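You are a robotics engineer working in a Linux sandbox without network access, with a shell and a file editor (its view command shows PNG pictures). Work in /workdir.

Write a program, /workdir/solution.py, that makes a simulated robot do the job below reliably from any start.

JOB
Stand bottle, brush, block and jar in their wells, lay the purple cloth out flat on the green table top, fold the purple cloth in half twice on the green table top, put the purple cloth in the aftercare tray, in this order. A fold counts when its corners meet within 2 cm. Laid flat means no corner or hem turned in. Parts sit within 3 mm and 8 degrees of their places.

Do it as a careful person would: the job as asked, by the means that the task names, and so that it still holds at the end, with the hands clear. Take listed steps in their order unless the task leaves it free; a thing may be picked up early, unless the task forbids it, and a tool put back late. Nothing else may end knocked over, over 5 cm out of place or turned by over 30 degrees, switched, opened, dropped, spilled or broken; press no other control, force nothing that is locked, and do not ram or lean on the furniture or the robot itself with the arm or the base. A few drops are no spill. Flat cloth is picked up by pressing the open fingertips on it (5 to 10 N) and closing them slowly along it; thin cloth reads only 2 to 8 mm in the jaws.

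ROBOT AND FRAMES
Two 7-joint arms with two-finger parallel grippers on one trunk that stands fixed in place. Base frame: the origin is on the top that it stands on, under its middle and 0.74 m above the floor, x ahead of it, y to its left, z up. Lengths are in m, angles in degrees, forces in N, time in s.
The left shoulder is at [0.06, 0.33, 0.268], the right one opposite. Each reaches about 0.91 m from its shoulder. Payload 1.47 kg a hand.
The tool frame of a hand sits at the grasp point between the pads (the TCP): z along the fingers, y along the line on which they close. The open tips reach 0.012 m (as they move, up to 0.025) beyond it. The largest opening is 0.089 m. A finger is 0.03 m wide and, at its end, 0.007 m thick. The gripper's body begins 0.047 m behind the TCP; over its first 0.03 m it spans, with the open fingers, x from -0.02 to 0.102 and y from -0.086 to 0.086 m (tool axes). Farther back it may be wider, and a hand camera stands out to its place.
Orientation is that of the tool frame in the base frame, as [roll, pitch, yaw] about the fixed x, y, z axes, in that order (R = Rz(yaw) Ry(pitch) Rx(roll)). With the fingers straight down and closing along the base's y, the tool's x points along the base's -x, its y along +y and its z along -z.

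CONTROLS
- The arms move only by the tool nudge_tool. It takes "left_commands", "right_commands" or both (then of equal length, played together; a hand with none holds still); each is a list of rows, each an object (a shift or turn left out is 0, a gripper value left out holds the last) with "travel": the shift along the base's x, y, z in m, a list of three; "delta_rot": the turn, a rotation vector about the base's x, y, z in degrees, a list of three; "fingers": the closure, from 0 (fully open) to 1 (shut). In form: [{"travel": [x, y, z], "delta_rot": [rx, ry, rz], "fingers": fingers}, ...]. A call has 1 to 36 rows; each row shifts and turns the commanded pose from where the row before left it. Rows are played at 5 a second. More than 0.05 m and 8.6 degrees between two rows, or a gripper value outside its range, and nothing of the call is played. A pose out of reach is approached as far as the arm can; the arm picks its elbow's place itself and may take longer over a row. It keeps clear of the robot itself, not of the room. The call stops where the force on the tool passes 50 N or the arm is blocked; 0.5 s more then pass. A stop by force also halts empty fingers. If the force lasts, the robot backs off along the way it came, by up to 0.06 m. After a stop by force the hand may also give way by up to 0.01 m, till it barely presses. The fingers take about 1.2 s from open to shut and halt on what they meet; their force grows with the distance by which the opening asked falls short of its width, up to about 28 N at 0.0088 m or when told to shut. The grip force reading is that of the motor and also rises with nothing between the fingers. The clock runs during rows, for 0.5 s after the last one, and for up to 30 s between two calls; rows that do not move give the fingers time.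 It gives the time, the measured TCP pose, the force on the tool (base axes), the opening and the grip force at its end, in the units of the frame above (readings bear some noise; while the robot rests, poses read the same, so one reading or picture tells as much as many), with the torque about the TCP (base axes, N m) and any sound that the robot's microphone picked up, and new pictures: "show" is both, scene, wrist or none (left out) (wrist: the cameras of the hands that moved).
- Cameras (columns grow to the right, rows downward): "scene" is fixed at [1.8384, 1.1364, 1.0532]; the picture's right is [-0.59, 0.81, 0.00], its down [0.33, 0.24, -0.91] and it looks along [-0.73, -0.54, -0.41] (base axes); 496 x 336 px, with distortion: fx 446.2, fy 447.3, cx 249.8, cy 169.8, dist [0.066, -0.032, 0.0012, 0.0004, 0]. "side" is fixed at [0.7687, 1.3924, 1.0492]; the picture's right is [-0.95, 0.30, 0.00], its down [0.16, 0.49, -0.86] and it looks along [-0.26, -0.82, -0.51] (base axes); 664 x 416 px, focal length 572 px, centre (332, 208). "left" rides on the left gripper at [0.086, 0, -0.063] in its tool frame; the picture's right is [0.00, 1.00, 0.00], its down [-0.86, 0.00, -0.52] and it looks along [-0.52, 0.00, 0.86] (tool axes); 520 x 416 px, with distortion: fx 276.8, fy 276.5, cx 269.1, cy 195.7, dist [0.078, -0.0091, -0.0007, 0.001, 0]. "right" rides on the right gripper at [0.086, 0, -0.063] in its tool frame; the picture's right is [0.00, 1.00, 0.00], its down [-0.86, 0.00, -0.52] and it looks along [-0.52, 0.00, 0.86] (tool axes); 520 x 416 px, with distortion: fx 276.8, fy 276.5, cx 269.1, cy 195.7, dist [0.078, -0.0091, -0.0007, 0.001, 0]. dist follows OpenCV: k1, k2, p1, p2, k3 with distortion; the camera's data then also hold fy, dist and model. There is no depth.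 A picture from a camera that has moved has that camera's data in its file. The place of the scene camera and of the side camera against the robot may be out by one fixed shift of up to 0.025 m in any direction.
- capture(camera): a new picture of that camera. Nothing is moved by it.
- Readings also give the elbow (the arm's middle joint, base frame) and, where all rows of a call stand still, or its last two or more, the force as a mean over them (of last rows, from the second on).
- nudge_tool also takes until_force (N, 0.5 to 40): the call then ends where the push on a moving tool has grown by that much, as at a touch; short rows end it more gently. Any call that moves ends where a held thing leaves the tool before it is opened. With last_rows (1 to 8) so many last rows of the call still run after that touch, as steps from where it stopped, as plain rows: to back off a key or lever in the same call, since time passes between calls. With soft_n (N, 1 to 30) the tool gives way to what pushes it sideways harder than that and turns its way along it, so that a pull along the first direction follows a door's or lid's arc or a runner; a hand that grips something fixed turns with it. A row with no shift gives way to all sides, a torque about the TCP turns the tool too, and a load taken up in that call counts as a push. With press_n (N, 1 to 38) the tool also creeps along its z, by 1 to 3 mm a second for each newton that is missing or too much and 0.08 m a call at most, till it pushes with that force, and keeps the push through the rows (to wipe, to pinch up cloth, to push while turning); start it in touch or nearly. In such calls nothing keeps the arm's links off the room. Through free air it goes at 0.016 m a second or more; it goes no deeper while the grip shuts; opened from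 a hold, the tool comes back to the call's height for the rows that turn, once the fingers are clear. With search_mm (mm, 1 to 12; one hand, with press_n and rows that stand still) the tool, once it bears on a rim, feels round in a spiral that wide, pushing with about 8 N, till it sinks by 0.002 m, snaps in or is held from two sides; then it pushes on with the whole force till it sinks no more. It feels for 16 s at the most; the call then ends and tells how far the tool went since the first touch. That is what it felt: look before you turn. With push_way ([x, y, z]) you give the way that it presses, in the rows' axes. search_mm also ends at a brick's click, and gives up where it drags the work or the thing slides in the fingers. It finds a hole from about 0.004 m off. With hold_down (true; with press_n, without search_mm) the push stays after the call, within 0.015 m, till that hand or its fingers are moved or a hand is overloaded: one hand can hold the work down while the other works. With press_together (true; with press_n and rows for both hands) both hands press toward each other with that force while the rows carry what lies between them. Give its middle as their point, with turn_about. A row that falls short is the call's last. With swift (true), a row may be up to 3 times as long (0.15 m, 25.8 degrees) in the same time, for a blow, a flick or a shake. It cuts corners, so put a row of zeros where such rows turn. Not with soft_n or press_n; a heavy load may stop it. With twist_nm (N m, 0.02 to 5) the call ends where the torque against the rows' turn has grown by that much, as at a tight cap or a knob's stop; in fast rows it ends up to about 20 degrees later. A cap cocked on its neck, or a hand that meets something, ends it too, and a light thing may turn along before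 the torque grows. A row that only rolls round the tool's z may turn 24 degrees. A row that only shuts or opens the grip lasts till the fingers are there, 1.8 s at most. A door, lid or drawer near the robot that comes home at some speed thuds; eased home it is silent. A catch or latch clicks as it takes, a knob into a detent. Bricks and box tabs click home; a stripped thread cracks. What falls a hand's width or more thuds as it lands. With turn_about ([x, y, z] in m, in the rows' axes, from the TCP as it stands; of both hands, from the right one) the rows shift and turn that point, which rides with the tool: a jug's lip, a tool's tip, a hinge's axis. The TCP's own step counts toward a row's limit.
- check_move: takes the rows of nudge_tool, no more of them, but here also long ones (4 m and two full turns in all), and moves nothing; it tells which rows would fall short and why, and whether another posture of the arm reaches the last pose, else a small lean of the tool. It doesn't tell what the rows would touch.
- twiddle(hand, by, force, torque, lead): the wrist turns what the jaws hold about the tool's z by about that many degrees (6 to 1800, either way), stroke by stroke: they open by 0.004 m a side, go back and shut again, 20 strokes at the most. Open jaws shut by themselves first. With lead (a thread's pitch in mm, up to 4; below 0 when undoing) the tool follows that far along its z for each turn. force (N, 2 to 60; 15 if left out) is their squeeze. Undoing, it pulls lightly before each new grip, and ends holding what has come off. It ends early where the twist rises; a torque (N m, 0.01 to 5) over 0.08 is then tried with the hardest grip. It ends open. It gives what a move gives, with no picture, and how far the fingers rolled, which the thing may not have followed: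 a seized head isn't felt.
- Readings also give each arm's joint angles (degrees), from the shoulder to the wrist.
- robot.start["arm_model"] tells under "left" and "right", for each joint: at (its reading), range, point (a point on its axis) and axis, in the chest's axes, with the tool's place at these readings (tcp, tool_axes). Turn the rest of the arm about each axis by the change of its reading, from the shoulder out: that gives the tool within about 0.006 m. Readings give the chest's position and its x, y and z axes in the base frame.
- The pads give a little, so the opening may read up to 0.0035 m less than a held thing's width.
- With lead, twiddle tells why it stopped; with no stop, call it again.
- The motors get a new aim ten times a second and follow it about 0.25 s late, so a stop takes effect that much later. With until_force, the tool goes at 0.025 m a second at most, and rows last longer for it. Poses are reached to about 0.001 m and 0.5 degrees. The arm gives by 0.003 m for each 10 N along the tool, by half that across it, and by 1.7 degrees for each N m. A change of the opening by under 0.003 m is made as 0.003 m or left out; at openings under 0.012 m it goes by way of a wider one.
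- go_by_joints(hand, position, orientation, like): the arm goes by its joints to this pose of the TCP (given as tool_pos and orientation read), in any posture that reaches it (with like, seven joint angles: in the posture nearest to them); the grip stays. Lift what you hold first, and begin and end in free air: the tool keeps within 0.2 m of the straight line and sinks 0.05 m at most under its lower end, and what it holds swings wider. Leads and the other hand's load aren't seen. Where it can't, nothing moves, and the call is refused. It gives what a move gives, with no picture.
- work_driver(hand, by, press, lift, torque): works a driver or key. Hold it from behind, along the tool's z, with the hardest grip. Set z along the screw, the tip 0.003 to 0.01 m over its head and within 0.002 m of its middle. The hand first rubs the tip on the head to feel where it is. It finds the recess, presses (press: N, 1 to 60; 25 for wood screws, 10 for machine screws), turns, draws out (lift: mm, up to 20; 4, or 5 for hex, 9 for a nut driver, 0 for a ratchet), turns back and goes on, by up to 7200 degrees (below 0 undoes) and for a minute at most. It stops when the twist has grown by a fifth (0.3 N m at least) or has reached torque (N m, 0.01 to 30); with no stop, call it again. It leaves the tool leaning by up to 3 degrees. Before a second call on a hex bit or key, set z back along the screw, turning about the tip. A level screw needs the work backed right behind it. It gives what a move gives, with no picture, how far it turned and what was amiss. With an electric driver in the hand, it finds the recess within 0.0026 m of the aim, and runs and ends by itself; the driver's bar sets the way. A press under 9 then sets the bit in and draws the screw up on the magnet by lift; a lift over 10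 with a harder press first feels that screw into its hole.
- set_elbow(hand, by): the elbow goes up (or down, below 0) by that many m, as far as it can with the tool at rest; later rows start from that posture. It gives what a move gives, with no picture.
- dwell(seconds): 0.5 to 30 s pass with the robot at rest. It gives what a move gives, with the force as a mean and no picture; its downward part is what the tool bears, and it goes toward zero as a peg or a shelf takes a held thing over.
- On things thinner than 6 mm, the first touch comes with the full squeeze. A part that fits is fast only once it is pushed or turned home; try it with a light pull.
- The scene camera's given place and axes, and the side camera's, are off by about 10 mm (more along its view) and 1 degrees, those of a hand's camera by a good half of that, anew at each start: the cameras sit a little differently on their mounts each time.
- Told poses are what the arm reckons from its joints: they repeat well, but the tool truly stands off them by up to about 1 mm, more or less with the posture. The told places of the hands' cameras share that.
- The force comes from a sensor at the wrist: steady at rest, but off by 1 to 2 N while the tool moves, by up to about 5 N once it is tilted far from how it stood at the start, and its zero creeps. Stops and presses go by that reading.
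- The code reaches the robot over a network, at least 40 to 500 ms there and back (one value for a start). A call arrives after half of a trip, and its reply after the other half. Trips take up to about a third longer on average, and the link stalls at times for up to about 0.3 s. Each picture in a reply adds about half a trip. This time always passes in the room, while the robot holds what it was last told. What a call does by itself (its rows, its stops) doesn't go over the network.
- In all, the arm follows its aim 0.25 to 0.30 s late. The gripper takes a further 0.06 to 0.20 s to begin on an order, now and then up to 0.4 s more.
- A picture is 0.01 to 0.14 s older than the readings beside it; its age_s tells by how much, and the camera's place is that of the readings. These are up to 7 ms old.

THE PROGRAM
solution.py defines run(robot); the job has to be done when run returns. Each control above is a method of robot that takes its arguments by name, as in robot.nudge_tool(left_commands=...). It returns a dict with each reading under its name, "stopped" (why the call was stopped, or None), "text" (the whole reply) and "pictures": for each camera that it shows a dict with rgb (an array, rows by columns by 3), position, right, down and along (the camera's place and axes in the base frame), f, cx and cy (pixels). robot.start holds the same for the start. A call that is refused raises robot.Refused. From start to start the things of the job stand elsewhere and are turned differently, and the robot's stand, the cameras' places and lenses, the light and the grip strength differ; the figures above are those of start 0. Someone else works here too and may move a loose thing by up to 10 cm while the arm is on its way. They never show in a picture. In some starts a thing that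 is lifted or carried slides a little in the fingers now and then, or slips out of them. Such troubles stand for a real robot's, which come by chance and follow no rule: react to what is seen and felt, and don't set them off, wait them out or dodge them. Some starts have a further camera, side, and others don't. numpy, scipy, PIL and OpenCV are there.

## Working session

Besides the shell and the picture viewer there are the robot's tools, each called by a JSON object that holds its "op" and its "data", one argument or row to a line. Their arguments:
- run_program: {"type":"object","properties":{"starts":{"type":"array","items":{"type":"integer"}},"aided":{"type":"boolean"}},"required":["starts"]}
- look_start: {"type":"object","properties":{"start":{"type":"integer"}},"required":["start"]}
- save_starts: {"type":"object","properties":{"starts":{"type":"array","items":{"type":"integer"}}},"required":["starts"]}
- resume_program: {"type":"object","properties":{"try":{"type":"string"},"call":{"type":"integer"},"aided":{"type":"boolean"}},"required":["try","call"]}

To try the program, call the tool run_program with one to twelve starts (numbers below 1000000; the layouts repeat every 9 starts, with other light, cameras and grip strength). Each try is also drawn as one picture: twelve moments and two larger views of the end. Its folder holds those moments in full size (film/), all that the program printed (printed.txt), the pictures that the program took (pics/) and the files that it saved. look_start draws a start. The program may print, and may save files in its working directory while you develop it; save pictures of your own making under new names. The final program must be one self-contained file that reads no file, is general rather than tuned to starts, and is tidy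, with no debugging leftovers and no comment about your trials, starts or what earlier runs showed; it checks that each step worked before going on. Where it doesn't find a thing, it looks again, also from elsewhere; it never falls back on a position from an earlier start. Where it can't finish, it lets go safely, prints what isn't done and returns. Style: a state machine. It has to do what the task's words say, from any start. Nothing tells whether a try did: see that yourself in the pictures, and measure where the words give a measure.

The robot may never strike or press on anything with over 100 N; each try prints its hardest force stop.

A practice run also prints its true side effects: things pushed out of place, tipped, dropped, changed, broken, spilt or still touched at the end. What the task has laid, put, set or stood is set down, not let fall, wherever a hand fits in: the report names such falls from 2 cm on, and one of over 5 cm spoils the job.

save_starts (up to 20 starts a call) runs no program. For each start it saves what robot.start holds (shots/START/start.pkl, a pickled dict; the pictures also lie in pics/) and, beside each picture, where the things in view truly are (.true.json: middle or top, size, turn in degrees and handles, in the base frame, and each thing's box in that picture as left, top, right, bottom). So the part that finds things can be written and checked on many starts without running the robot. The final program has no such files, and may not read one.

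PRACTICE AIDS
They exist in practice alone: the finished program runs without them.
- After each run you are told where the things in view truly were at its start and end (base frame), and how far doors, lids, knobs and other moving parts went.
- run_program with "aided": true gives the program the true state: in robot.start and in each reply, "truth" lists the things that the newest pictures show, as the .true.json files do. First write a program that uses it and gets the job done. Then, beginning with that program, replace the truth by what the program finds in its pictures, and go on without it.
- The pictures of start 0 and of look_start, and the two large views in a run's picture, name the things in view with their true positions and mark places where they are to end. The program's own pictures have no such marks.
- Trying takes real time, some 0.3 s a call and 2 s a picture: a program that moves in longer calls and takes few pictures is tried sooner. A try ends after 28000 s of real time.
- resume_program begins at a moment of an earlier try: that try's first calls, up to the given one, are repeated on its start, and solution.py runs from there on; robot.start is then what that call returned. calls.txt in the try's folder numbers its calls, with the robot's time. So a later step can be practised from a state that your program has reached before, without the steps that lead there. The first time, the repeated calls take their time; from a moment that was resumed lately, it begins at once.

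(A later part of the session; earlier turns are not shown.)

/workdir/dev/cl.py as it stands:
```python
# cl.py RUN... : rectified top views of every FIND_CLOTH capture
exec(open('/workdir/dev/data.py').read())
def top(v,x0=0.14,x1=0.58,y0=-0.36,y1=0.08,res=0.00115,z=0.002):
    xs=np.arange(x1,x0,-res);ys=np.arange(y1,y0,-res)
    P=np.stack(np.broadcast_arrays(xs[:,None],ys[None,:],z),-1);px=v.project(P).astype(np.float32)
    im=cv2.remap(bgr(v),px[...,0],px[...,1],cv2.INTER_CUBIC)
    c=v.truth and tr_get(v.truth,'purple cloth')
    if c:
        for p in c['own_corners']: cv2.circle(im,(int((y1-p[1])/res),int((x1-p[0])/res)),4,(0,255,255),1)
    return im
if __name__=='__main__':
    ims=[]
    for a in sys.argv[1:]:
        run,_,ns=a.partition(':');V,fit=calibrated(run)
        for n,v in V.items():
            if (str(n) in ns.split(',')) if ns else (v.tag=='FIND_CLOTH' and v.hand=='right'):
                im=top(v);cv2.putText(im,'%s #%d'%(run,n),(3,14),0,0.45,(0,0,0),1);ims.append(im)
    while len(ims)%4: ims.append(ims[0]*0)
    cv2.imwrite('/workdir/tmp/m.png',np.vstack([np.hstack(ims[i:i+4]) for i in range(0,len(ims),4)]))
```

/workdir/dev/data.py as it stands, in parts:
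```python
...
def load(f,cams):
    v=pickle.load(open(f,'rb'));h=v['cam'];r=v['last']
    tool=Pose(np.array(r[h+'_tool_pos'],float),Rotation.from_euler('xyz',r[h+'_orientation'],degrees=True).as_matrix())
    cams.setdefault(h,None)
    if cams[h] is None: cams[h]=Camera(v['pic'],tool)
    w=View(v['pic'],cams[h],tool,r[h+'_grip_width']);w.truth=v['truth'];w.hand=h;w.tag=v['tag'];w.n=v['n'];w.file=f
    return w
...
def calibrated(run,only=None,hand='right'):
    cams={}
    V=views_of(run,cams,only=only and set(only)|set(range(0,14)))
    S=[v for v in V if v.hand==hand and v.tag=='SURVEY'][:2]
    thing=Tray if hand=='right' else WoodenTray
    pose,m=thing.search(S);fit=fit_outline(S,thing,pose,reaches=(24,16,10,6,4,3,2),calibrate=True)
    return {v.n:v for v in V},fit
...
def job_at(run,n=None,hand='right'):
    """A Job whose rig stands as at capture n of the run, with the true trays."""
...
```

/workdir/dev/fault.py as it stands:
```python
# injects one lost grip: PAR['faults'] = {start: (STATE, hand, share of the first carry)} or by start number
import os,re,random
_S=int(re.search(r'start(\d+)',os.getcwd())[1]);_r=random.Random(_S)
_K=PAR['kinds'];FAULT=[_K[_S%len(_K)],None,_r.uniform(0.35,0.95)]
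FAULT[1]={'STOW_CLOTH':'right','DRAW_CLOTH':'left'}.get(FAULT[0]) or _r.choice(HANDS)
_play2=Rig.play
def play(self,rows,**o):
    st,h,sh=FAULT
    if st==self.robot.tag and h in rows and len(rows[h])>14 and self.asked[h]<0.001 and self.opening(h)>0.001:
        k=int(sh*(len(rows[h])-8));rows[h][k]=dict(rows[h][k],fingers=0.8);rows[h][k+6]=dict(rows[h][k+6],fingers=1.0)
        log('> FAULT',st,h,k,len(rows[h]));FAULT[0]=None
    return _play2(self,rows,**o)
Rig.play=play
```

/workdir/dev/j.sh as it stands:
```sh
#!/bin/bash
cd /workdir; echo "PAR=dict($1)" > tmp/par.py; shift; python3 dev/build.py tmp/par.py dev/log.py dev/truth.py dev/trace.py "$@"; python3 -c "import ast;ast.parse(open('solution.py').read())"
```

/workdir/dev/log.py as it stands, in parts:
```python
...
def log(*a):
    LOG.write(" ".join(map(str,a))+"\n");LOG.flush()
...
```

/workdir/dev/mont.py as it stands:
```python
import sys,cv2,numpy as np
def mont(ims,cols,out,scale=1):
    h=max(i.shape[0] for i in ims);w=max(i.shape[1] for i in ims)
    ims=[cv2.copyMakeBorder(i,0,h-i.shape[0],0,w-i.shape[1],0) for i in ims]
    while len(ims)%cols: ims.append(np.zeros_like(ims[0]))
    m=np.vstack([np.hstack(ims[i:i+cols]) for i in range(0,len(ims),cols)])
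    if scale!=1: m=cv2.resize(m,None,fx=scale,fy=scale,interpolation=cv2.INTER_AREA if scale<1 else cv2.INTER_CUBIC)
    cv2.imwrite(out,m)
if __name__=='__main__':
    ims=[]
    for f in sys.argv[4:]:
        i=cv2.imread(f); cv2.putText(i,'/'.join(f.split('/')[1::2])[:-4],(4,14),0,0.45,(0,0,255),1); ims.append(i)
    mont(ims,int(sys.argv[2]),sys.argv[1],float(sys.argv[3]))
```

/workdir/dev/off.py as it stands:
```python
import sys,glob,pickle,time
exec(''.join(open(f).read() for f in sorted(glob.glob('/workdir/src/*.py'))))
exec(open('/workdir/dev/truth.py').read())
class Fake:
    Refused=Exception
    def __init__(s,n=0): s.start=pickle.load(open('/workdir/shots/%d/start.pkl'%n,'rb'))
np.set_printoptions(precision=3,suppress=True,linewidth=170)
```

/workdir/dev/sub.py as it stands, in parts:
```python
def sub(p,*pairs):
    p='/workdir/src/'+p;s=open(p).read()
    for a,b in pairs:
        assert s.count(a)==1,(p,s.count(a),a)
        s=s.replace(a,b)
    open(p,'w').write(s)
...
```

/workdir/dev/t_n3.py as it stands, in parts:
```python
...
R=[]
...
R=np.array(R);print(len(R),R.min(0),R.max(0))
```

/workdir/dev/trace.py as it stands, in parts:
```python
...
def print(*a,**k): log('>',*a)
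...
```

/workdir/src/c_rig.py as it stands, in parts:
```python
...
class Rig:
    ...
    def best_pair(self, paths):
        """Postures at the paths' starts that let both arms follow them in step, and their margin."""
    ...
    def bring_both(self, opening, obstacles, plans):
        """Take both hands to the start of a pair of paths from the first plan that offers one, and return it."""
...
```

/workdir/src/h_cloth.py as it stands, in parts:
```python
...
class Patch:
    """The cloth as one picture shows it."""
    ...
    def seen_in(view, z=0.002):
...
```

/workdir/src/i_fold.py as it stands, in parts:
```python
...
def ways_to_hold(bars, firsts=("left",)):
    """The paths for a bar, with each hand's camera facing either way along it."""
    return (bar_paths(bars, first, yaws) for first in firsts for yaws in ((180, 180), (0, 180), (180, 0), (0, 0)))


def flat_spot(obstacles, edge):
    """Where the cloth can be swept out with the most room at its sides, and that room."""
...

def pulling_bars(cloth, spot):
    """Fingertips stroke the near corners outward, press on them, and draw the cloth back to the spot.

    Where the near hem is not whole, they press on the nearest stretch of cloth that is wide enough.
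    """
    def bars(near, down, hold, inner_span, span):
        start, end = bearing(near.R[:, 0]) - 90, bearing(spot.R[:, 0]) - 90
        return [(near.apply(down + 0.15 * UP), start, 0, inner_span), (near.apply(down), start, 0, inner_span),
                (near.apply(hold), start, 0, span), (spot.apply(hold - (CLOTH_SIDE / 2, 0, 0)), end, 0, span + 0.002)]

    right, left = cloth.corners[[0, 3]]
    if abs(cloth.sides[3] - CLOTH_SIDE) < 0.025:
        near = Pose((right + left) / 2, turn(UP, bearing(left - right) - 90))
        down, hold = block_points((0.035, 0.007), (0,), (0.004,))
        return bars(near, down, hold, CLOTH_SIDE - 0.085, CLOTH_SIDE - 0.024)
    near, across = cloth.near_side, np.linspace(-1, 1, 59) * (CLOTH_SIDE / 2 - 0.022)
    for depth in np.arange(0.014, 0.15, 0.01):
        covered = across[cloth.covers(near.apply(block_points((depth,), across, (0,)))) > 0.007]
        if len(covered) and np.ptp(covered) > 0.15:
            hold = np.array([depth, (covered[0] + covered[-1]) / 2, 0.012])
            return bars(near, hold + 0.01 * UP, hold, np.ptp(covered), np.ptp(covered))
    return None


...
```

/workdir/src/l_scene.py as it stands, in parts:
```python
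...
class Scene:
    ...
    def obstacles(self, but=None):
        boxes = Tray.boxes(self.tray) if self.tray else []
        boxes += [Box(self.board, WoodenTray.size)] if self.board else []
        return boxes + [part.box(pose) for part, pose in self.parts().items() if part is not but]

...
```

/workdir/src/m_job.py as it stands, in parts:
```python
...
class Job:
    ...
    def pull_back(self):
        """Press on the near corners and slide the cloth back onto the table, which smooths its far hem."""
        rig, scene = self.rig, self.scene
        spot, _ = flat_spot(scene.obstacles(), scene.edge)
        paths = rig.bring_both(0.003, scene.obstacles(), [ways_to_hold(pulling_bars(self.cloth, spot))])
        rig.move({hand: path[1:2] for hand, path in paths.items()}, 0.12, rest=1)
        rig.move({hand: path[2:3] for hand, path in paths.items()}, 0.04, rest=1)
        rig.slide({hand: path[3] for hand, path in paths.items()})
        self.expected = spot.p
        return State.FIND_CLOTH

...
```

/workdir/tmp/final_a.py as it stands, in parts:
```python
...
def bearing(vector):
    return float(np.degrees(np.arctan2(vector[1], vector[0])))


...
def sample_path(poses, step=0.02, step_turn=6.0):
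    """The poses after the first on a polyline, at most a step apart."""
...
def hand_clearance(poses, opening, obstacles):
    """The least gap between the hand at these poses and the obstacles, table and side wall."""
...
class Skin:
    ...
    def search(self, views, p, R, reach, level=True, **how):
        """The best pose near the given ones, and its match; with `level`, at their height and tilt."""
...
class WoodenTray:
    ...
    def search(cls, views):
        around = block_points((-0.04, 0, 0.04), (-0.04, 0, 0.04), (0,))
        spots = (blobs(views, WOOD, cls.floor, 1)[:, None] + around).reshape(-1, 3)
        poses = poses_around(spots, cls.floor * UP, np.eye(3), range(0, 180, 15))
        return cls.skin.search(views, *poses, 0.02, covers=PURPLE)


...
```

```bash
cd /workdir && cat > tmp/t3.py <<'EOF'
exec(open('/workdir/dev/data.py').read())
import re
for run in ['112_start132','112_start134','112_start130','112_start133','112_start135','112_start136','108_start123','090_start105','090_start114','090_start96']:
    L=open('/workdir/runs/%s/log.txt'%run).read()
    m=re.search(r'STATE PULL_BACK \S+ n (\d+)',L)
    if not m: continue
    n=int(m[1]);V,fit=calibrated(run,only=[n]);j=job_at(run,n);j.cloth=Patch.seen_in(V[n])
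    obs=j.scene.obstacles();spot,room=flat_spot(obs,j.scene.edge)
    out=[]
    for paths in ways_to_hold(pulling_bars(j.cloth,spot)):
        cl=[hand_clearance(sample_path(p),0.003,obs) for p in paths.values()]
        out.append((np.round(cl,3).tolist(),round(float(j.rig.best_pair(paths)[1]),3)))
    sys.stdout.write('%s spot %s %.0f room %.3f %s\n'%(run,spot.p.round(3),bearing(spot.R[:,0]),room,out))
EOF
python3 tmp/t3.py 2>&1 | grep -v "^hems\|^pair"; grep -h "^> pair" runs/112_*/log.txt | awk '{printf "%.3f ", $3}'
```

```text
112_start132 spot [ 0.383 -0.133 -0.   ] -2 room 0.020 [([0.04, 0.002], 0.012), ([0.04, 0.002], 0.012), ([0.04, 0.002], -0.048), ([0.04, 0.002], 0.023)]
112_start134 spot [ 0.388 -0.133 -0.   ] 0 room 0.021 [([0.023, 0.021], 0.017), ([0.023, 0.021], 0.017), ([0.023, 0.021], -0.048), ([0.023, 0.021], 0.023)]
112_start130 spot [ 0.388 -0.124 -0.   ] 0 room 0.018 [([0.017, 0.016], 0.021), ([0.017, 0.016], 0.021), ([0.017, 0.016], -0.048), ([0.017, 0.016], 0.023)]
112_start133 spot [ 0.383 -0.148 -0.   ] 2 room 0.021 [([0.027, 0.016], 0.014), ([0.027, 0.016], 0.014), ([0.027, 0.016], -0.048), ([0.027, 0.016], 0.023)]
112_start135 spot [ 0.378 -0.136 -0.   ] -4 room 0.028 [([0.026, 0.021], 0.019), ([0.026, 0.021], 0.019), ([0.026, 0.021], -0.048), ([0.026, 0.021], 0.023)]
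112_start136 spot [ 0.383 -0.127 -0.   ] -2 room 0.019 [([0.025, 0.015], 0.022), ([0.025, 0.015], 0.022), ([0.025, 0.015], -0.048), ([0.025, 0.015], 0.023)]
090_start105 spot [ 0.378 -0.136 -0.   ] -4 room 0.023 [([0.028, 0.021], 0.017), ([0.028, 0.021], 0.017), ([0.028, 0.021], -0.048), ([0.028, 0.021], 0.023)]
090_start114 spot [ 0.383 -0.136 -0.   ] -2 room 0.024 [([0.03, 0.022], 0.017), ([0.03, 0.022], 0.017), ([0.03, 0.022], -0.048), ([0.03, 0.022], 0.023)]
090_start96 spot [ 0.378 -0.136 -0.   ] -4 room 0.023 [([0.027, 0.022], 0.022), ([0.027, 0.022], 0.022), ([0.027, 0.022], -0.048), ([0.027, 0.022], 0.022)]
0.030 0.023 0.029 0.022 0.033 0.023 0.027 0.023 0.035 0.021 0.022 0.020 0.032 0.023 0.028 0.022 0.015 0.008 0.023 0.027 0.016 0.036 0.023 0.023 0.015 0.030 0.023 0.027 0.018 0.031 0.021 0.023 0.017 0.037 0.022 0.022 0.019 0.034 0.023 0.029 0.022 0.035 0.023 0.028 0.023 0.036 0.020 0.022 0.020 
```

```bash
cd /workdir && cat > tmp/t4.py <<'EOF'
import glob,pickle,numpy as np
cnt=0
for d in sorted(glob.glob('/workdir/runs/0[789]*_*')+glob.glob('/workdir/runs/1[01]*_*')):
    last={};out=[]
    F=sorted(glob.glob(d+'/v*.pkl'))
    if len(F)<12: continue
    cnt+=1
    for f in F:
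        v=pickle.load(open(f,'rb'))
        for t in v['truth'] or []:
            if 'centre' not in t: continue
            c=np.array(t['centre']);n=t['name']
            if n in last and np.linalg.norm(c-last[n][0])>0.015:
                tags=last[n][1],v['tag']
                own=(n=='purple cloth' and 'CLOTH' in v['tag']+last[n][1] or 'TRAY' in v['tag'] and n=='purple cloth') or ('tray' not in n and n!='purple cloth' and (tags[0] in('GRIP_PART','SEAT_PART')))
                if not own: out.append('%s %s>%s #%d %dmm'%(n.split()[-1] if 'tray' not in n else n,tags[0][:5],tags[1][:6],v['n'],1000*np.linalg.norm(c-last[n][0])))
            last[n]=(c,v['tag'])
    if out: print(d.split('/')[-1],out)
print(cnt)
EOF
python3 tmp/t4.py | grep -v "\['wooden tray FIND_>FIND_C #[0-9]* [0-9]*mm'\]" | cut -c1-220
```

```text
071_start42 ['wooden tray FIND_>MAKE_R #121 34mm']
071_start44 ['wooden tray FIND_>MAKE_R #89 20mm']
072_start43 ['cloth LAY_F>LAY_FL #17 89mm', 'cloth LAY_F>LAY_FL #20 76mm', 'cloth LAY_F>LAY_FL #23 74mm', 'cloth LAY_F>LAY_FL #26 77mm', 'cloth LAY_F>LAY_FL #30 54mm', 'cloth LAY_F>LAY_FL #33 107mm', 'cloth LAY_F>LAY_FL 
074_start48 ['jar CHECK>REACH_ #68 73mm']
074_start51 ['wooden tray FIND_>MAKE_R #97 33mm']
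074_start53 ['wooden tray FIND_>MAKE_R #106 21mm']
074_start56 ['aftercare tray SEAT_>FIND_P #41 153mm']
075_start0 ['bottle CARRY>FIND_P #26 101mm']
075_start1 ['aftercare tray REACH>FIND_P #46 239mm', 'bottle REACH>FIND_P #46 166mm', 'block REACH>FIND_P #46 44mm', 'jar REACH>FIND_P #46 748mm']
075_start2 ['bottle REACH>FIND_P #48 130mm', 'bottle REACH>FIND_P #63 25mm', 'block REACH>FIND_P #164 52mm']
075_start5 ['bottle REACH>FIND_P #48 161mm', 'bottle REACH>FIND_P #65 25mm', 'brush REACH>FIND_P #136 233mm', 'brush REACH>FIND_P #154 28mm']
078_start57 ['jar REACH>FIND_P #72 89mm']
078_start60 ['wooden tray FIND_>MAKE_R #120 33mm']
078_start61 ['jar CHECK>REACH_ #71 72mm']
078_start62 ['wooden tray FIND_>MAKE_R #107 20mm']
078_start66 ['bottle REACH>FIND_P #41 135mm', 'bottle REACH>FIND_P #57 28mm']
079_start61 ['cloth FOLD_>FOLD_O #17 94mm', 'cloth FOLD_>FOLD_O #20 118mm', 'cloth FOLD_>FOLD_O #24 17mm', 'cloth FOLD_>FOLD_O #27 54mm', 'cloth FOLD_>FOLD_O #30 61mm', 'cloth FOLD_>FOLD_O #33 46mm']
081_start69 ['jar REACH>FIND_P #73 54mm', 'wooden tray FIND_>MAKE_R #111 33mm']
081_start71 ['wooden tray FIND_>MAKE_R #107 22mm']
081_start78 ['wooden tray FIND_>MAKE_R #98 34mm']
081_start80 ['wooden tray FIND_>MAKE_R #105 21mm']
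085_start84 ['jar REACH>FIND_P #75 82mm']
085_start87 ['jar REACH>FIND_P #78 83mm', 'wooden tray FIND_>FIND_C #115 40mm']
087_start87 ['cloth > #4 279mm', 'cloth > #7 278mm', 'cloth > #9 278mm', 'cloth > #12 278mm', 'cloth > #14 278mm', 'cloth > #17 273mm', 'cloth > #19 274mm', 'cloth > #22 279mm', 'cloth > #24 278mm', 'cloth > #27 273mm', 
088_start87 ['cloth > #4 279mm', 'cloth > #7 278mm', 'cloth > #9 278mm', 'cloth > #12 278mm', 'cloth > #14 278mm', 'cloth > #17 272mm', 'cloth > #19 273mm', 'cloth > #22 279mm', 'cloth > #24 279mm', 'cloth > #27 274mm', 
089_start87 ['cloth > #4 279mm', 'cloth > #7 278mm', 'cloth > #9 278mm', 'cloth > #12 278mm', 'cloth > #14 279mm', 'cloth > #17 279mm', 'cloth > #19 279mm', 'cloth > #22 279mm', 'cloth > #24 279mm', 'cloth > #27 279mm', 
090_start101 ['brush REACH>FIND_P #63 52mm', 'block REACH>FIND_P #125 91mm']
090_start114 ['jar REACH>FIND_P #80 55mm', 'wooden tray FIND_>FIND_C #116 40mm']
090_start93 ['jar FIND_>REACH_ #86 98mm']
092_start97 ['cloth LAY_F>LAY_FL #26 210mm', 'cloth LAY_F>LAY_FL #30 299mm']
094_start99 ['cloth > #4 174mm', 'cloth > #7 175mm', 'cloth > #9 176mm', 'cloth > #12 174mm', 'cloth > #14 174mm', 'cloth > #17 169mm', 'cloth > #19 169mm', 'cloth > #22 177mm', 'cloth > #24 177mm', 'cloth > #27 177mm', 
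096_start99 ['cloth > #6 169mm', 'cloth > #8 169mm', 'cloth > #11 174mm', 'cloth > #13 174mm', 'cloth > #16 177mm', 'cloth > #18 177mm', 'cloth > #21 177mm', 'cloth > #23 177mm', 'cloth > #26 178mm', 'cloth > #28 178mm']
103_start104 ['cloth > #27 69mm']
105_start116 ['cloth > #3 243mm', 'cloth > #6 22mm', 'cloth > #9 47mm', 'cloth > #12 87mm', 'cloth > #15 68mm', 'cloth > #18 96mm', 'cloth > #21 62mm', 'cloth > #24 16mm']
109_start118 ['jar REACH>FIND_P #48 64mm']
112_start137 ['jar REACH>FIND_P #80 75mm']
124
```

```bash
cd /workdir && cat > tmp/e.py <<'EOF'
exec(open('/workdir/dev/sub.py').read())
sub('i_fold.py',
('''def pulling_bars(cloth, spot):''','''def pulling_bars(cloth, spot, inset=0.0):'''),
('''        start, end = bearing(near.R[:, 0]) - 90, bearing(spot.R[:, 0]) - 90
''','''        start, end = bearing(near.R[:, 0]) - 90, bearing(spot.R[:, 0]) - 90
        span -= 2 * inset
        inner_span = min(inner_span, span)
'''))
sub('m_job.py',
('''        paths = rig.bring_both(0.003, scene.obstacles(), [ways_to_hold(pulling_bars(self.cloth, spot))])
''','''        plans = (ways_to_hold(pulling_bars(self.cloth, spot, inset)) for inset in (0, 0.006, 0.015, 0.03))
        paths = rig.bring_both(0.003, scene.obstacles(), plans)
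'''))
EOF
python3 tmp/e.py && dev/j.sh "kinds=('LAY_FLAT','FOLD_ONCE','FOLD_TWICE')" dev/fault.py
```

```text
(no output)
```

{"op": "run_program", "data": {
  "starts": [120,121,122,123,126,127,110,141],
  "aided": true
}}

```text
start 120: the program ran to its end; ended at 1085 s after 440 calls; force stops 0; side effects: none; picture: runs/113_start120/film.png
truly, at the start (base frame, m): aftercare tray middle [0.369, -0.384, 0.014], turned 89.0 degrees; chain wash bottle middle [0.346, -0.156, 0.04], turned 124.0 degrees; chain brush middle [0.2, -0.131, 0.038], turned 78.0 degrees; buffing block middle [0.333, -0.235, 0.03], turned 71.0 degrees; polish jar middle [0.481, -0.157, 0.021], turned 67.0 degrees; purple cloth middle [0.341, 0.231, 0.015], its own corners [[0.459, 0.182, 0.006], [0.465, 0.319, 0.023], [0.198, 0.301, 0.006], [0.205, 0.143, 0.007]], 60% lying open; green table top top [0.185, -0.073, 0.0], turned -90.0 degrees; aftercare tray top [0.401, -0.384, 0.004], turned -91.0 degrees; wooden tray middle [0.303, 0.222, 0.009], turned 91.0 degrees
truly, at the end (base frame, m): aftercare tray middle [0.348, -0.454, 0.014], turned 90.0 degrees; chain wash bottle middle [0.359, -0.121, 0.04], turned -153.0 degrees; chain brush middle [0.2, -0.131, 0.038], turned 78.0 degrees; buffing block middle [0.332, -0.236, 0.03], turned 71.0 degrees; polish jar middle [0.481, -0.157, 0.021], turned 67.0 degrees; purple cloth middle [0.341, 0.231, 0.015], its own corners [[0.459, 0.182, 0.006], [0.465, 0.319, 0.023], [0.198, 0.301, 0.006], [0.205, 0.143, 0.007]], 60% lying open; green table top top [0.185, -0.073, 0.0], turned -90.0 degrees; aftercare tray top [0.38, -0.454, 0.004], turned -90.0 degrees; wooden tray middle [0.303, 0.222, 0.009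], turned 91.0 degrees; battery pack middle [0.27, 0.468, 0.025], turned 90.0 degrees; red lead middle [0.385, 0.538, 0.003]; lens stand middle [0.269, 0.57, 0.055], turned 90.0 degrees

start 121: the program ran to its end; ended at 1304 s after 481 calls; force stops 0; side effects: none; picture: runs/113_start121/film.png
truly, at the start (base frame, m): aftercare tray middle [0.339, -0.39, 0.014], turned 84.0 degrees; chain wash bottle middle [0.207, -0.148, 0.04], turned 53.0 degrees; chain brush middle [0.245, -0.201, 0.038], turned 113.0 degrees; buffing block middle [0.321, -0.172, 0.03], turned 81.0 degrees; polish jar middle [0.432, -0.148, 0.021], turned 116.0 degrees; purple cloth middle [0.341, 0.232, 0.013], its own corners [[0.452, 0.19, 0.009], [0.468, 0.327, 0.003], [0.196, 0.3, 0.001], [0.204, 0.144, 0.007]], 61% lying open; green table top top [0.185, -0.072, 0.0], turned -90.0 degrees; aftercare tray top [0.371, -0.393, 0.004], turned -96.0 degrees; wooden tray middle [0.271, 0.138, 0.009], turned 94.0 degrees
truly, at the end (base frame, m): aftercare tray middle [0.339, -0.389, 0.014], turned 85.0 degrees; chain wash bottle middle [0.242, -0.448, 0.044], turned 53.0 degrees; chain brush middle [0.245, -0.406, 0.042], turned 71.0 degrees; buffing block middle [0.249, -0.369, 0.034], turned 84.0 degrees; polish jar middle [0.253, -0.319, 0.025], turned 118.0 degrees; purple cloth middle [0.466, -0.109, 0.01], its own corners [[0.379, 0.007, 0.001], [0.476, 0.008, 0.008], [0.412, -0.215, 0.001], [0.424, -0.202, 0.002]], 39% lying open; green table top top [0.185, -0.072, 0.0], turned -90.0 degrees; aftercare tray top [0.371, -0.392, 0.004], turned -95.0 degrees; wooden tray middle [0.271, 0.138, 0.009], turned 94.0 degrees; battery pack middle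 [0.27, 0.468, 0.025], turned 90.0 degrees; red lead middle [0.385, 0.538, 0.003]; yellow lead middle [0.465, 0.538, 0.003]; lens stand middle [0.269, 0.57, 0.055], turned 90.0 degrees

start 122: the program ran to its end; ended at 1531 s after 635 calls; force stops 0; side effects: none; picture: runs/113_start122/film.png
truly, at the start (base frame, m): aftercare tray middle [0.379, -0.384, 0.014], turned 90.0 degrees; chain wash bottle middle [0.257, -0.12, 0.04], turned 106.0 degrees; chain brush middle [0.313, -0.132, 0.038], turned 110.0 degrees; buffing block middle [0.405, -0.221, 0.03], turned 89.0 degrees; polish jar middle [0.464, -0.135, 0.021], turned 109.0 degrees; purple cloth middle [0.341, 0.23, 0.014], its own corners [[0.463, 0.172, 0.006], [0.462, 0.318, 0.006], [0.196, 0.299, 0.008], [0.204, 0.143, 0.007]], 60% lying open; green table top top [0.185, -0.073, 0.0], turned -90.0 degrees; aftercare tray top [0.411, -0.384, 0.004], turned -90.0 degrees; wooden tray middle [0.338, 0.216, 0.009], turned 93.0 degrees
truly, at the end (base frame, m): aftercare tray middle [0.382, -0.384, 0.014], turned 89.0 degrees; chain wash bottle middle [0.289, -0.451, 0.044], turned 106.0 degrees; chain brush middle [0.289, -0.409, 0.042], turned 110.0 degrees; buffing block middle [0.289, -0.372, 0.034], turned 89.0 degrees; polish jar middle [0.291, -0.323, 0.025], turned 109.0 degrees; purple cloth middle [0.396, -0.109, 0.002], its own corners [[0.535, -0.256, 0.006], [0.539, 0.02, 0.001], [0.262, 0.03, 0.002], [0.284, -0.213, 0.002]], 100% lying open; green table top top [0.185, -0.073, 0.0], turned -90.0 degrees; aftercare tray top [0.414, -0.385, 0.004], turned -91.0 degrees; wooden tray middle [0.339, 0.216, 0.009], turned 93.0 degrees; battery pack middle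 [0.27, 0.468, 0.025], turned 90.0 degrees; red lead middle [0.385, 0.538, 0.003]; yellow lead middle [0.465, 0.538, 0.003]; lens stand middle [0.269, 0.57, 0.055], turned 90.0 degrees

start 123: the program ran to its end; ended at 865 s after 397 calls; force stops 0; side effects: none; picture: runs/113_start123/film.png
truly, at the start (base frame, m): aftercare tray middle [0.378, -0.396, 0.014], turned 88.0 degrees; chain wash bottle middle [0.306, -0.148, 0.04], turned 52.0 degrees; chain brush middle [0.245, -0.127, 0.038], turned 65.0 degrees; buffing block middle [0.349, -0.235, 0.03], turned 117.0 degrees; polish jar middle [0.416, -0.135, 0.021], turned 98.0 degrees; purple cloth middle [0.341, 0.235, 0.011], its own corners [[0.455, 0.157, 0.001], [0.467, 0.328, 0.003], [0.196, 0.299, 0.001], [0.208, 0.145, 0.006]], 61% lying open; green table top top [0.185, -0.072, 0.0], turned -90.0 degrees; aftercare tray top [0.41, -0.398, 0.004], turned -92.0 degrees; wooden tray middle [0.277, 0.115, 0.009], turned 70.0 degrees
truly, at the end (base frame, m): aftercare tray middle [0.376, -0.399, 0.014], turned 87.0 degrees; chain wash bottle middle [0.28, -0.462, 0.044], turned 52.0 degrees; chain brush middle [0.282, -0.42, 0.042], turned 44.0 degrees; buffing block middle [0.284, -0.382, 0.034], turned 86.0 degrees; polish jar middle [0.286, -0.333, 0.025], turned 96.0 degrees; purple cloth middle [0.41, -0.396, 0.008], its own corners [[0.339, -0.327, 0.005], [0.339, -0.328, 0.009], [0.35, -0.326, 0.009], [0.346, -0.351, 0.018]], 26% lying open; green table top top [0.185, -0.072, 0.0], turned -90.0 degrees; aftercare tray top [0.407, -0.401, 0.004], turned -93.0 degrees; wooden tray middle [0.282, 0.152, 0.009], turned 79.0 degrees; battery pack middle [0.27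, 0.468, 0.025], turned 90.0 degrees; red lead middle [0.385, 0.538, 0.003]; yellow lead middle [0.465, 0.538, 0.003]; lens stand middle [0.269, 0.57, 0.055], turned 90.0 degrees

start 126: the program ran to its end; ended at 702 s after 298 calls; force stops 0; side effects: none; picture: runs/113_start126/film.png
truly, at the start (base frame, m): aftercare tray middle [0.339, -0.394, 0.014], turned 86.0 degrees; chain wash bottle middle [0.187, -0.213, 0.04], turned 103.0 degrees; chain brush middle [0.267, -0.153, 0.038], turned 98.0 degrees; buffing block middle [0.357, -0.254, 0.03], turned 100.0 degrees; polish jar middle [0.466, -0.194, 0.021], turned 91.0 degrees; purple cloth middle [0.341, 0.231, 0.013], its own corners [[0.457, 0.168, 0.001], [0.467, 0.327, 0.003], [0.196, 0.3, 0.001], [0.206, 0.143, 0.007]], 62% lying open; green table top top [0.185, -0.073, 0.0], turned -90.0 degrees; aftercare tray top [0.371, -0.396, 0.004], turned -94.0 degrees; wooden tray middle [0.228, 0.145, 0.009], turned 85.0 degrees
truly, at the end (base frame, m): aftercare tray middle [0.341, -0.393, 0.014], turned 85.0 degrees; chain wash bottle middle [0.243, -0.452, 0.044], turned 102.0 degrees; chain brush middle [0.247, -0.411, 0.042], turned 77.0 degrees; buffing block middle [0.25, -0.373, 0.034], turned 85.0 degrees; polish jar middle [0.254, -0.325, 0.025], turned 90.0 degrees; purple cloth middle [0.373, -0.407, 0.01], its own corners [[0.304, -0.342, 0.009], [0.308, -0.351, 0.005], [0.308, -0.343, 0.005], [0.309, -0.343, 0.007]], 24% lying open; green table top top [0.185, -0.073, 0.0], turned -90.0 degrees; aftercare tray top [0.372, -0.396, 0.004], turned -95.0 degrees; wooden tray middle [0.228, 0.145, 0.009], turned 85.0 degrees; battery pack middle [0.27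, 0.468, 0.025], turned 90.0 degrees; red lead middle [0.385, 0.538, 0.003]; yellow lead middle [0.465, 0.538, 0.003]; lens stand middle [0.269, 0.57, 0.055], turned 90.0 degrees

start 127: the program ran to its end; ended at 779 s after 327 calls; force stops 0; side effects: none; picture: runs/113_start127/film.png
truly, at the start (base frame, m): aftercare tray middle [0.288, -0.376, 0.014], turned 89.0 degrees; chain wash bottle middle [0.164, -0.109, 0.04], turned 126.0 degrees; chain brush middle [0.238, -0.128, 0.038], turned 94.0 degrees; buffing block middle [0.415, -0.167, 0.03], turned 61.0 degrees; polish jar middle [0.486, -0.286, 0.021], turned 66.0 degrees; purple cloth middle [0.341, 0.232, 0.012], its own corners [[0.458, 0.135, 0.026], [0.464, 0.327, 0.003], [0.195, 0.302, 0.001], [0.205, 0.142, 0.007]], 63% lying open; green table top top [0.185, -0.073, 0.0], turned -90.0 degrees; aftercare tray top [0.32, -0.376, 0.004], turned -91.0 degrees; wooden tray middle [0.299, 0.153, 0.009], turned 81.0 degrees
truly, at the end (base frame, m): aftercare tray middle [0.286, -0.377, 0.014], turned 88.0 degrees; chain wash bottle middle [0.192, -0.441, 0.044], turned 124.0 degrees; chain brush middle [0.193, -0.399, 0.042], turned 72.0 degrees; buffing block middle [0.195, -0.362, 0.034], turned 88.0 degrees; polish jar middle [0.196, -0.313, 0.025], turned 65.0 degrees; purple cloth middle [0.321, -0.382, 0.009], its own corners [[0.253, -0.31, 0.01], [0.254, -0.317, 0.007], [0.254, -0.314, 0.005], [0.258, -0.326, 0.012]], 27% lying open; green table top top [0.185, -0.073, 0.0], turned -90.0 degrees; aftercare tray top [0.318, -0.378, 0.004], turned -92.0 degrees; wooden tray middle [0.299, 0.153, 0.009], turned 81.0 degrees; battery pack middle [0.27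, 0.468, 0.025], turned 90.0 degrees; red lead middle [0.385, 0.538, 0.003]; yellow lead middle [0.465, 0.538, 0.003]; lens stand middle [0.269, 0.57, 0.055], turned 90.0 degrees

start 110: the program ran to its end; ended at 1273 s after 544 calls; force stops 0; side effects: none; picture: runs/113_start110/film.png
truly, at the start (base frame, m): aftercare tray middle [0.357, -0.382, 0.014], turned 88.0 degrees; chain wash bottle middle [0.359, -0.16, 0.04], turned 76.0 degrees; chain brush middle [0.26, -0.176, 0.038], turned 77.0 degrees; buffing block middle [0.353, -0.112, 0.03], turned 113.0 degrees; polish jar middle [0.442, -0.112, 0.021], turned 86.0 degrees; purple cloth middle [0.341, 0.232, 0.013], its own corners [[0.453, 0.169, 0.001], [0.467, 0.329, 0.003], [0.196, 0.301, 0.001], [0.205, 0.143, 0.007]], 61% lying open; green table top top [0.185, -0.072, 0.0], turned -90.0 degrees; aftercare tray top [0.389, -0.383, 0.004], turned -92.0 degrees; wooden tray middle [0.245, 0.145, 0.009], turned 82.0 degrees
truly, at the end (base frame, m): aftercare tray middle [0.357, -0.383, 0.014], turned 86.0 degrees; chain wash bottle middle [0.26, -0.444, 0.044], turned 74.0 degrees; chain brush middle [0.263, -0.401, 0.042], turned 76.0 degrees; buffing block middle [0.266, -0.364, 0.034], turned 87.0 degrees; polish jar middle [0.269, -0.317, 0.025], turned 86.0 degrees; purple cloth middle [0.458, -0.13, 0.01], its own corners [[0.332, -0.231, 0.009], [0.483, -0.26, 0.011], [0.438, -0.013, 0.015], [0.432, -0.009, 0.001]], 45% lying open; green table top top [0.185, -0.072, 0.0], turned -90.0 degrees; aftercare tray top [0.389, -0.385, 0.004], turned -94.0 degrees; wooden tray middle [0.245, 0.145, 0.009], turned 82.0 degrees; battery pack middle [0.27,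 0.468, 0.025], turned 90.0 degrees; red lead middle [0.385, 0.538, 0.003]; yellow lead middle [0.465, 0.538, 0.003]; lens stand middle [0.269, 0.57, 0.055], turned 90.0 degrees

start 141: the program ran to its end; ended at 833 s after 348 calls; force stops 0; side effects: none; picture: runs/113_start141/film.png
truly, at the start (base frame, m): aftercare tray middle [0.378, -0.396, 0.014], turned 88.0 degrees; chain wash bottle middle [0.306, -0.148, 0.04], turned 52.0 degrees; chain brush middle [0.245, -0.127, 0.038], turned 65.0 degrees; buffing block middle [0.349, -0.235, 0.03], turned 117.0 degrees; polish jar middle [0.416, -0.135, 0.021], turned 98.0 degrees; purple cloth middle [0.341, 0.235, 0.011], its own corners [[0.455, 0.157, 0.001], [0.467, 0.328, 0.003], [0.196, 0.299, 0.001], [0.208, 0.145, 0.006]], 61% lying open; green table top top [0.185, -0.072, 0.0], turned -90.0 degrees; aftercare tray top [0.41, -0.398, 0.004], turned -92.0 degrees; wooden tray middle [0.277, 0.115, 0.009], turned 70.0 degrees
truly, at the end (base frame, m): aftercare tray middle [0.38, -0.4, 0.014], turned 87.0 degrees; chain wash bottle middle [0.284, -0.463, 0.044], turned 52.0 degrees; chain brush middle [0.286, -0.42, 0.042], turned 45.0 degrees; buffing block middle [0.289, -0.383, 0.034], turned 87.0 degrees; polish jar middle [0.291, -0.334, 0.025], turned 94.0 degrees; purple cloth middle [0.416, -0.412, 0.009], its own corners [[0.34, -0.352, 0.017], [0.366, -0.337, 0.005], [0.364, -0.335, 0.008], [0.356, -0.35, 0.005]], 28% lying open; green table top top [0.185, -0.072, 0.0], turned -90.0 degrees; aftercare tray top [0.412, -0.402, 0.004], turned -93.0 degrees; wooden tray middle [0.282, 0.152, 0.009], turned 79.0 degrees; battery pack middle [0.27, 0.468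, 0.025], turned 90.0 degrees; red lead middle [0.385, 0.538, 0.003]; yellow lead middle [0.465, 0.538, 0.003]; lens stand middle [0.269, 0.57, 0.055], turned 90.0 degrees
```

```bash
cd /workdir; python3 dev/sum.py 113 | sed 's/ S.*f\.M/ M/' | cut -c1-150; grep FAULT runs/113_*/log.txt; cat dev/rec.py
```

```text
113_start110 L2 MD.L.P.1.h.(4)2.D.D.DX.D.D.D.LD.LD.L.L.L.L.L.L.P.1.h.L.L.L.L.L.L.L.L(256)!
      1 x DRAW_CLOTH: the fingers have not caught the cloth
113_start120 L3 SrgsXBdfrgXfrgXfrgdfrgdfrgdfrgdfrgdfrgdfrgdfrgdfrgdfrgdfrgdfrgdfrgdfrgdfrgdfrgdfrgdfrgdfrgdfrgdfrgdfrgdfrgdfrgdfrgXfrgdfrgdfr!
      1 x SEAT_PART: the tray is not where it was
      2 x GRIP_PART: the fingers met something on the way to the bottle
      1 x CARRY_PART: stopped in row 5 (right hand): the held thing left the tool; the commanded pose is now
113_start121 L4 MD.L.P.1.L.P.1.h.L.L.L.L.L.L.P.L.L.L.L.L.L.L.L.L(232)!
113_start122 L5 MD.L.P.1.h.(6)2.D.DX.L.P.L.P.L.P.L.L.L.P.L.P.L.L.L.L.D.D.D.L.L.L.P.L.P.L(395)!
      1 x DRAW_CLOTH: the fingers have not caught the cloth
113_start123 L6 M.MD.L.LX.LX.L.L.LX.L.L.P.P.L.P.1.h.(8)2.h.(20)Tc(28)!
      3 x LAY_FLAT: the fingers have not caught the cloth
113_start126 L0 MD.L.L.L.L.L.P.1.h.(8)2.h.h.(11)Tc(11)!
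113_start127 L1 MD.L.P.1.L.P.L.P.1.h.(9)2.h.(14)Tc(17)!
113_start141 L6 M.MD.L.LX.L.L.P.L.P.1.h.(23)2.h.(21)Tc.DX.DX.DX.DX.DX.DX.DX.DX(32)!
      1 x GRIP_PART: the fingers did not close on the jar
      1 x LAY_FLAT: the fingers have not caught the cloth
      8 x DRAW_CLOTH: the left arm has no clear posture there
runs/113_start110/log.txt:> FAULT FOLD_TWICE right 11 21
runs/113_start121/log.txt:> FAULT FOLD_ONCE right 4 18
runs/113_start122/log.txt:> FAULT FOLD_TWICE right 8 21
runs/113_start123/log.txt:> FAULT LAY_FLAT left 10 35
runs/113_start126/log.txt:> FAULT LAY_FLAT right 18 35
runs/113_start127/log.txt:> FAULT FOLD_ONCE left 3 18
runs/113_start141/log.txt:> FAULT LAY_FLAT left 15 32
# rec.py RUN [starts] : top views of the cloth after the FAULT line, one row a start
exec(open('/workdir/dev/cl.py').read().split("if __name__")[0])
import re
rows=[];N=int(sys.argv[2]) if len(sys.argv)>2 else 7
for r in sorted(glob.glob('/workdir/runs/%s_*'%sys.argv[1])):
    if len(sys.argv)>3 and r.split('start')[1] not in sys.argv[3].split(','): continue
    L=open(r+'/log.txt').read().split('\n');k=[i for i,l in enumerate(L) if l.startswith('> FAULT')] or [0]
    ns=[];last=None
    for i in range(k[0],len(L)):
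        m=re.match(r'  #(\d+) capture (\w+) (FIND_CLOTH|CHECK_TRAY)',L[i])
        if m: last=(int(m[1]),m[2])
        if L[i].startswith('> cloth') and last:
            nxt=next((l.split()[1] for l in L[i:] if l.startswith('STATE')),'');ns.append((*last,nxt))
    ims=[]
    for n,h,nxt in ns[:N]:
        v=load(r+'/v%03d_%s.pkl'%(n,h),{});im=top(v,0.16,0.60,-0.32,0.12,0.002)[:220,:220]
        cv2.putText(im,'%s #%d %s'%(r.split('start')[1],n,nxt[:6]),(3,214),0,0.45,(0,0,0),1);ims.append(im)
    if ims: rows.append(np.hstack(ims+[ims[0]*0]*(N-len(ims))))
cv2.imwrite('/workdir/tmp/m.png',np.vstack(rows))
```

```bash
cd /workdir && sed -n '/STATE REACH_PART/,$p' runs/113_start120/log.txt | head -75 | cut -c1-200; python3 - <<'EOF'
import pickle,glob
for f in sorted(glob.glob('/workdir/runs/113_start120/v*.pkl'))[:14]:
    v=pickle.load(open(f,'rb'))
    print(v['n'],v['tag'],[(t['centre'],t['yaw']) for t in v['truth'] or [] if t['name']=='aftercare tray' and 'centre' in t])
EOF
```

```text
STATE REACH_PART 35.4 n 13
  #14 42s go_by  r p[0.5286, -0.2444, 0.412] F[-1.3, 0.8, 0.1] w0.0888 q[-42, -51, 45, 148, -51, 0, 41]  
  #15 45s go_by  r p[0.3456, -0.1553, 0.1695] F[0.1, 0.1, -0.1] w0.0888 q[-32, -42, 58, 146, 39, 66, -60]  
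  #16 47s nudge  r p[0.3469, -0.1564, 0.1212] F[-0.1, 0.1, -0.1] w0.0799 q[-34, -37, 65, 150, 42, 55, -60]  
  #17 capture right REACH_PART
> found bottle 1.8558324835630184 (array([ 0.3472, -0.1548,  0.0395]), array([0., 0., 1.]))
STATE GRIP_PART 47.1 n 17
  #18 49s nudge  r p[0.3479, -0.155, 0.121] F[-0.2, 0.2, 0.0] w0.0459 q[-35, -38, 66, 150, 42, 56, -60]  
  #19 53s nudge {'until_force': 6} r p[0.348, -0.1546, 0.0561] F[-0.1, 0.1, 0.1] w0.0459 q[-47, -28, 84, 153, 46, 40, -61]  
  #20 56s nudge  r p[0.3481, -0.1546, 0.0561] F[0.0, 0.0, 0.5] w0.0297 q[-47, -28, 84, 153, 46, 40, -61]  
  #21 capture right GRIP_PART
> foot 1.0 47 [0.0002 0.0002 0.    ]
> in hand [0.87, 0.88]
STATE CARRY_PART 56.1 n 21
  #22 59s nudge  r p[0.3472, -0.1559, 0.0964] F[-0.2, 0.0, -0.6] w0.0297 q[-37, -33, 71, 152, 43, 50, -60]  
  #23 63s nudge  r p[0.2767, -0.4516, 0.0944] F[-1.6, 0.7, 6.1] w0.0297 q[-58, -38, 35, 169, 29, 47, -109]  
STATE SEAT_PART 62.9 n 23
  #24 capture right SEAT_PART
> in hand [0.29, 0.43]
> slide [ 0.  0. -0.] [ 0.  0. -0.]
> foot 0.46 46 [-0.0033 -0.0011  0.    ]
> SEAT_PART: the tray is not where it was
STATE PUT_BACK_PART 62.9 n 24
  #25 69s nudge  r p[0.3466, -0.1561, 0.0959] F[0.0, 0.0, -0.4] w0.0297 q[-37, -34, 71, 152, 44, 50, -60]  
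STATE SET_DOWN_PART 69.1 n 25
  #26 72s nudge {'until_force': 3} r p[0.3473, -0.1568, 0.0701] F[0.0, -0.3, 0.6] w0.0297 q[-42, -29, 78, 153, 44, 43, -60] STOP stopped in row 8 (right hand): the force on the tool changed by as much
  #27 74s nudge  r p[0.3478, -0.1559, 0.0699] F[-0.1, 0.0, 0.1] w0.0416 q[-42, -29, 78, 153, 44, 43, -60]  
  #28 77s nudge  r p[0.3475, -0.1564, 0.16] F[-0.1, 0.2, 0.0] w0.0416 q[-31, -40, 58, 147, 38, 63, -59]  
STATE FIND_PARTS 76.6 n 28
  #29 80s nudge  r p[0.3603, -0.3856, 0.2366] F[-0.2, 0.1, 0.1] w0.0888 q[-59, -44, 39, 144, 27, 75, -36]  
  #30 capture right FIND_PARTS
  #31 83s nudge  r p[0.4039, -0.4217, 0.2562] F[0.0, 0.0, -0.3] w0.0888 q[-67, -24, 49, 126, 10, 80, -44]  
  #32 capture right FIND_PARTS
> sits bottle 0.2 0.17 [-0.0006  0.0016  0.0009]
> sits brush 0.27 0.17 [ 0.001  -0.0009 -0.0009]
> sits block 0.06 0.15 [-0.0012  0.0016  0.0015]
> sits jar 0.43 0.09 [ 0.0013 -0.0005 -0.0059]
  #33 86s nudge  r p[0.3973, -0.2019, 0.3294] F[-0.3, 0.1, 0.2] w0.0888 q[-52, -50, 48, 124, 36, 89, -14]  
  #34 capture right FIND_PARTS
> found bottle 1.5750086014012339 (array([ 0.3456, -0.162 ,  0.015 ]), array([-0.5164, -0.8564,  0.    ]))
> found block 1.637491652238174 (array([ 0.3328, -0.2359,  0.03  ]), array([0., 0., 1.]))
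> found jar 1.650863041158615 (array([ 0.4821, -0.157 ,  0.021 ]), array([0., 0., 1.]))
> found brush 1.8400522360510223 (array([ 0.202 , -0.1317,  0.038 ]), array([0., 0., 1.]))
STATE REACH_PART 86.5 n 34
  #35 93s go_by  r p[0.3811, -0.184, 0.1743] F[-0.7, 1.5, -0.5] w0.0888 q[-1, -30, 9, 162, 66, 46, -83]  
  #36 95s go_by  r p[0.3456, -0.1628, 0.1695] F[-0.7, 1.8, -0.1] w0.0888 q[22, -43, 1, 175, 79, 27, -102]  
  #37 97s nudge  r p[0.3452, -0.1617, 0.1152] F[-0.7, 1.7, -0.3] w0.0799 q[25, -27, -1, 172, 104, 26, -131]  
  #38 capture right REACH_PART
> found bottle 1.7333629173291776 (array([ 0.3456, -0.1607,  0.015 ]), array([-0.5114, -0.8593,  0.    ]))
STATE GRIP_PART 96.6 n 38
  #39 99s nudge  r p[0.3453, -0.1602, 0.1157] F[-0.8, 1.7, -0.4] w0.0459 q[25, -27, -1, 172, 105, 26, -131]  
  #40 104s nudge {'until_force': 6} r p[0.3474, -0.1606, 0.034] F[-0.8, 1.8, 0.7] w0.0459 q[19, -2, -1, 166, 127, 37, -163] STOP stopped in row 21 (right hand): the force on the tool changed by as muc
> GRIP_PART: the fingers met something on the way to the bottle
STATE LET_GO 103.8 n 40
  #41 105s nudge  r p[0.3462, -0.1609, 0.0491] F[-0.7, 1.6, -0.4] w0.0459 q[20, -7, -1, 168, 124, 35, -159]  
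  check every row is in reach
  #43 108s nudge  r p[0.3464, -0.1607, 0.1698] F[-0.6, 1.7, -0.3] w0.0459 q[23, -43, 2, 175, 80, 26, -103]  
STATE FIND_PARTS 107.8 n 43
  #44 111s go_by  r p[0.4044, -0.4218, 0.2562] F[0.0, 0.1, -0.1] w0.0459 q[-26, -15, 14, 126, -3, 79, -32]  
  #45 113s nudge  r p[0.4051, -0.4202, 0.2555] F[0.1, 0.0, -0.2] w0.0888 q[-26, -15, 14, 126, -3, 78, -32]  
  #46 capture right FIND_PARTS
> sits bottle 0.4 0.17 [ 0.0003 -0.0011 -0.0008]
> sits brush 0.32 0.17 [-0.0001 -0.0002  0.0006]
> sits block 0.03 0.15 [-0.0003  0.0008  0.0007]
> sits jar 0.57 0.09 [ 0.0013 -0.0002 -0.0059]
  #47 116s nudge  r p[0.3984, -0.2, 0.3286] F[0.0, 0.1, 0.2] w0.0888 q[-18, -32, 31, 126, 15, 77, 7]  
  #48 capture right FIND_PARTS
> found bottle 1.5596534386388277 (array([ 0.3458, -0.1619,  0.015 ]), array([-0.5098, -0.8603,  0.    ]))
> found block 1.626042011026343 (array([ 0.3331, -0.236 ,  0.03  ]), array([0., 0., 1.]))
> found jar 1.699655994729436 (array([ 0.4823, -0.1565,  0.021 ]), array([0., 0., 1.]))
> found brush 1.8080629592019637 (array([ 0.2021, -0.1313,  0.038 ]), array([0., 0., 1.]))
STATE REACH_PART 116.2 n 48
  #49 123s go_by  r p[0.3163, -0.056, 0.2561] F[-0.2, 1.1, -0.3] w0.0888 q[14, -33, 16, 148, 46, 58, -49]  
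  #50 125s go_by  r p[0.3458, -0.1619, 0.1702] F[-0.7, 1.8, -0.2] w0.0888 q[22, -43, 0, 175, 78, 27, -102]  
  #51 127s nudge  r p[0.3457, -0.1627, 0.1148] F[-0.7, 1.6, -0.2] w0.0799 q[26, -27, -2, 172, 104, 26, -132]  
2 SURVEY [([0.369, -0.384, 0.014], 89.0)]
6 SURVEY [([0.369, -0.384, 0.014], 89.0)]
9 SURVEY [([0.369, -0.384, 0.014], 89.0)]
13 SURVEY [([0.369, -0.384, 0.014], 89.0)]
17 REACH_PART [([0.369, -0.384, 0.014], 89.0)]
21 GRIP_PART [([0.369, -0.384, 0.014], 89.0)]
24 SEAT_PART [([0.348, -0.454, 0.014], 90.0)]
30 FIND_PARTS [([0.348, -0.454, 0.014], 90.0)]
32 FIND_PARTS [([0.348, -0.454, 0.014], 90.0)]
34 FIND_PARTS [([0.348, -0.454, 0.014], 90.0)]
38 REACH_PART [([0.348, -0.454, 0.014], 90.0)]
46 FIND_PARTS [([0.348, -0.454, 0.014], 90.0)]
48 FIND_PARTS [([0.348, -0.454, 0.014], 90.0)]
52 REACH_PART [([0.348, -0.454, 0.014], 90.0)]
```

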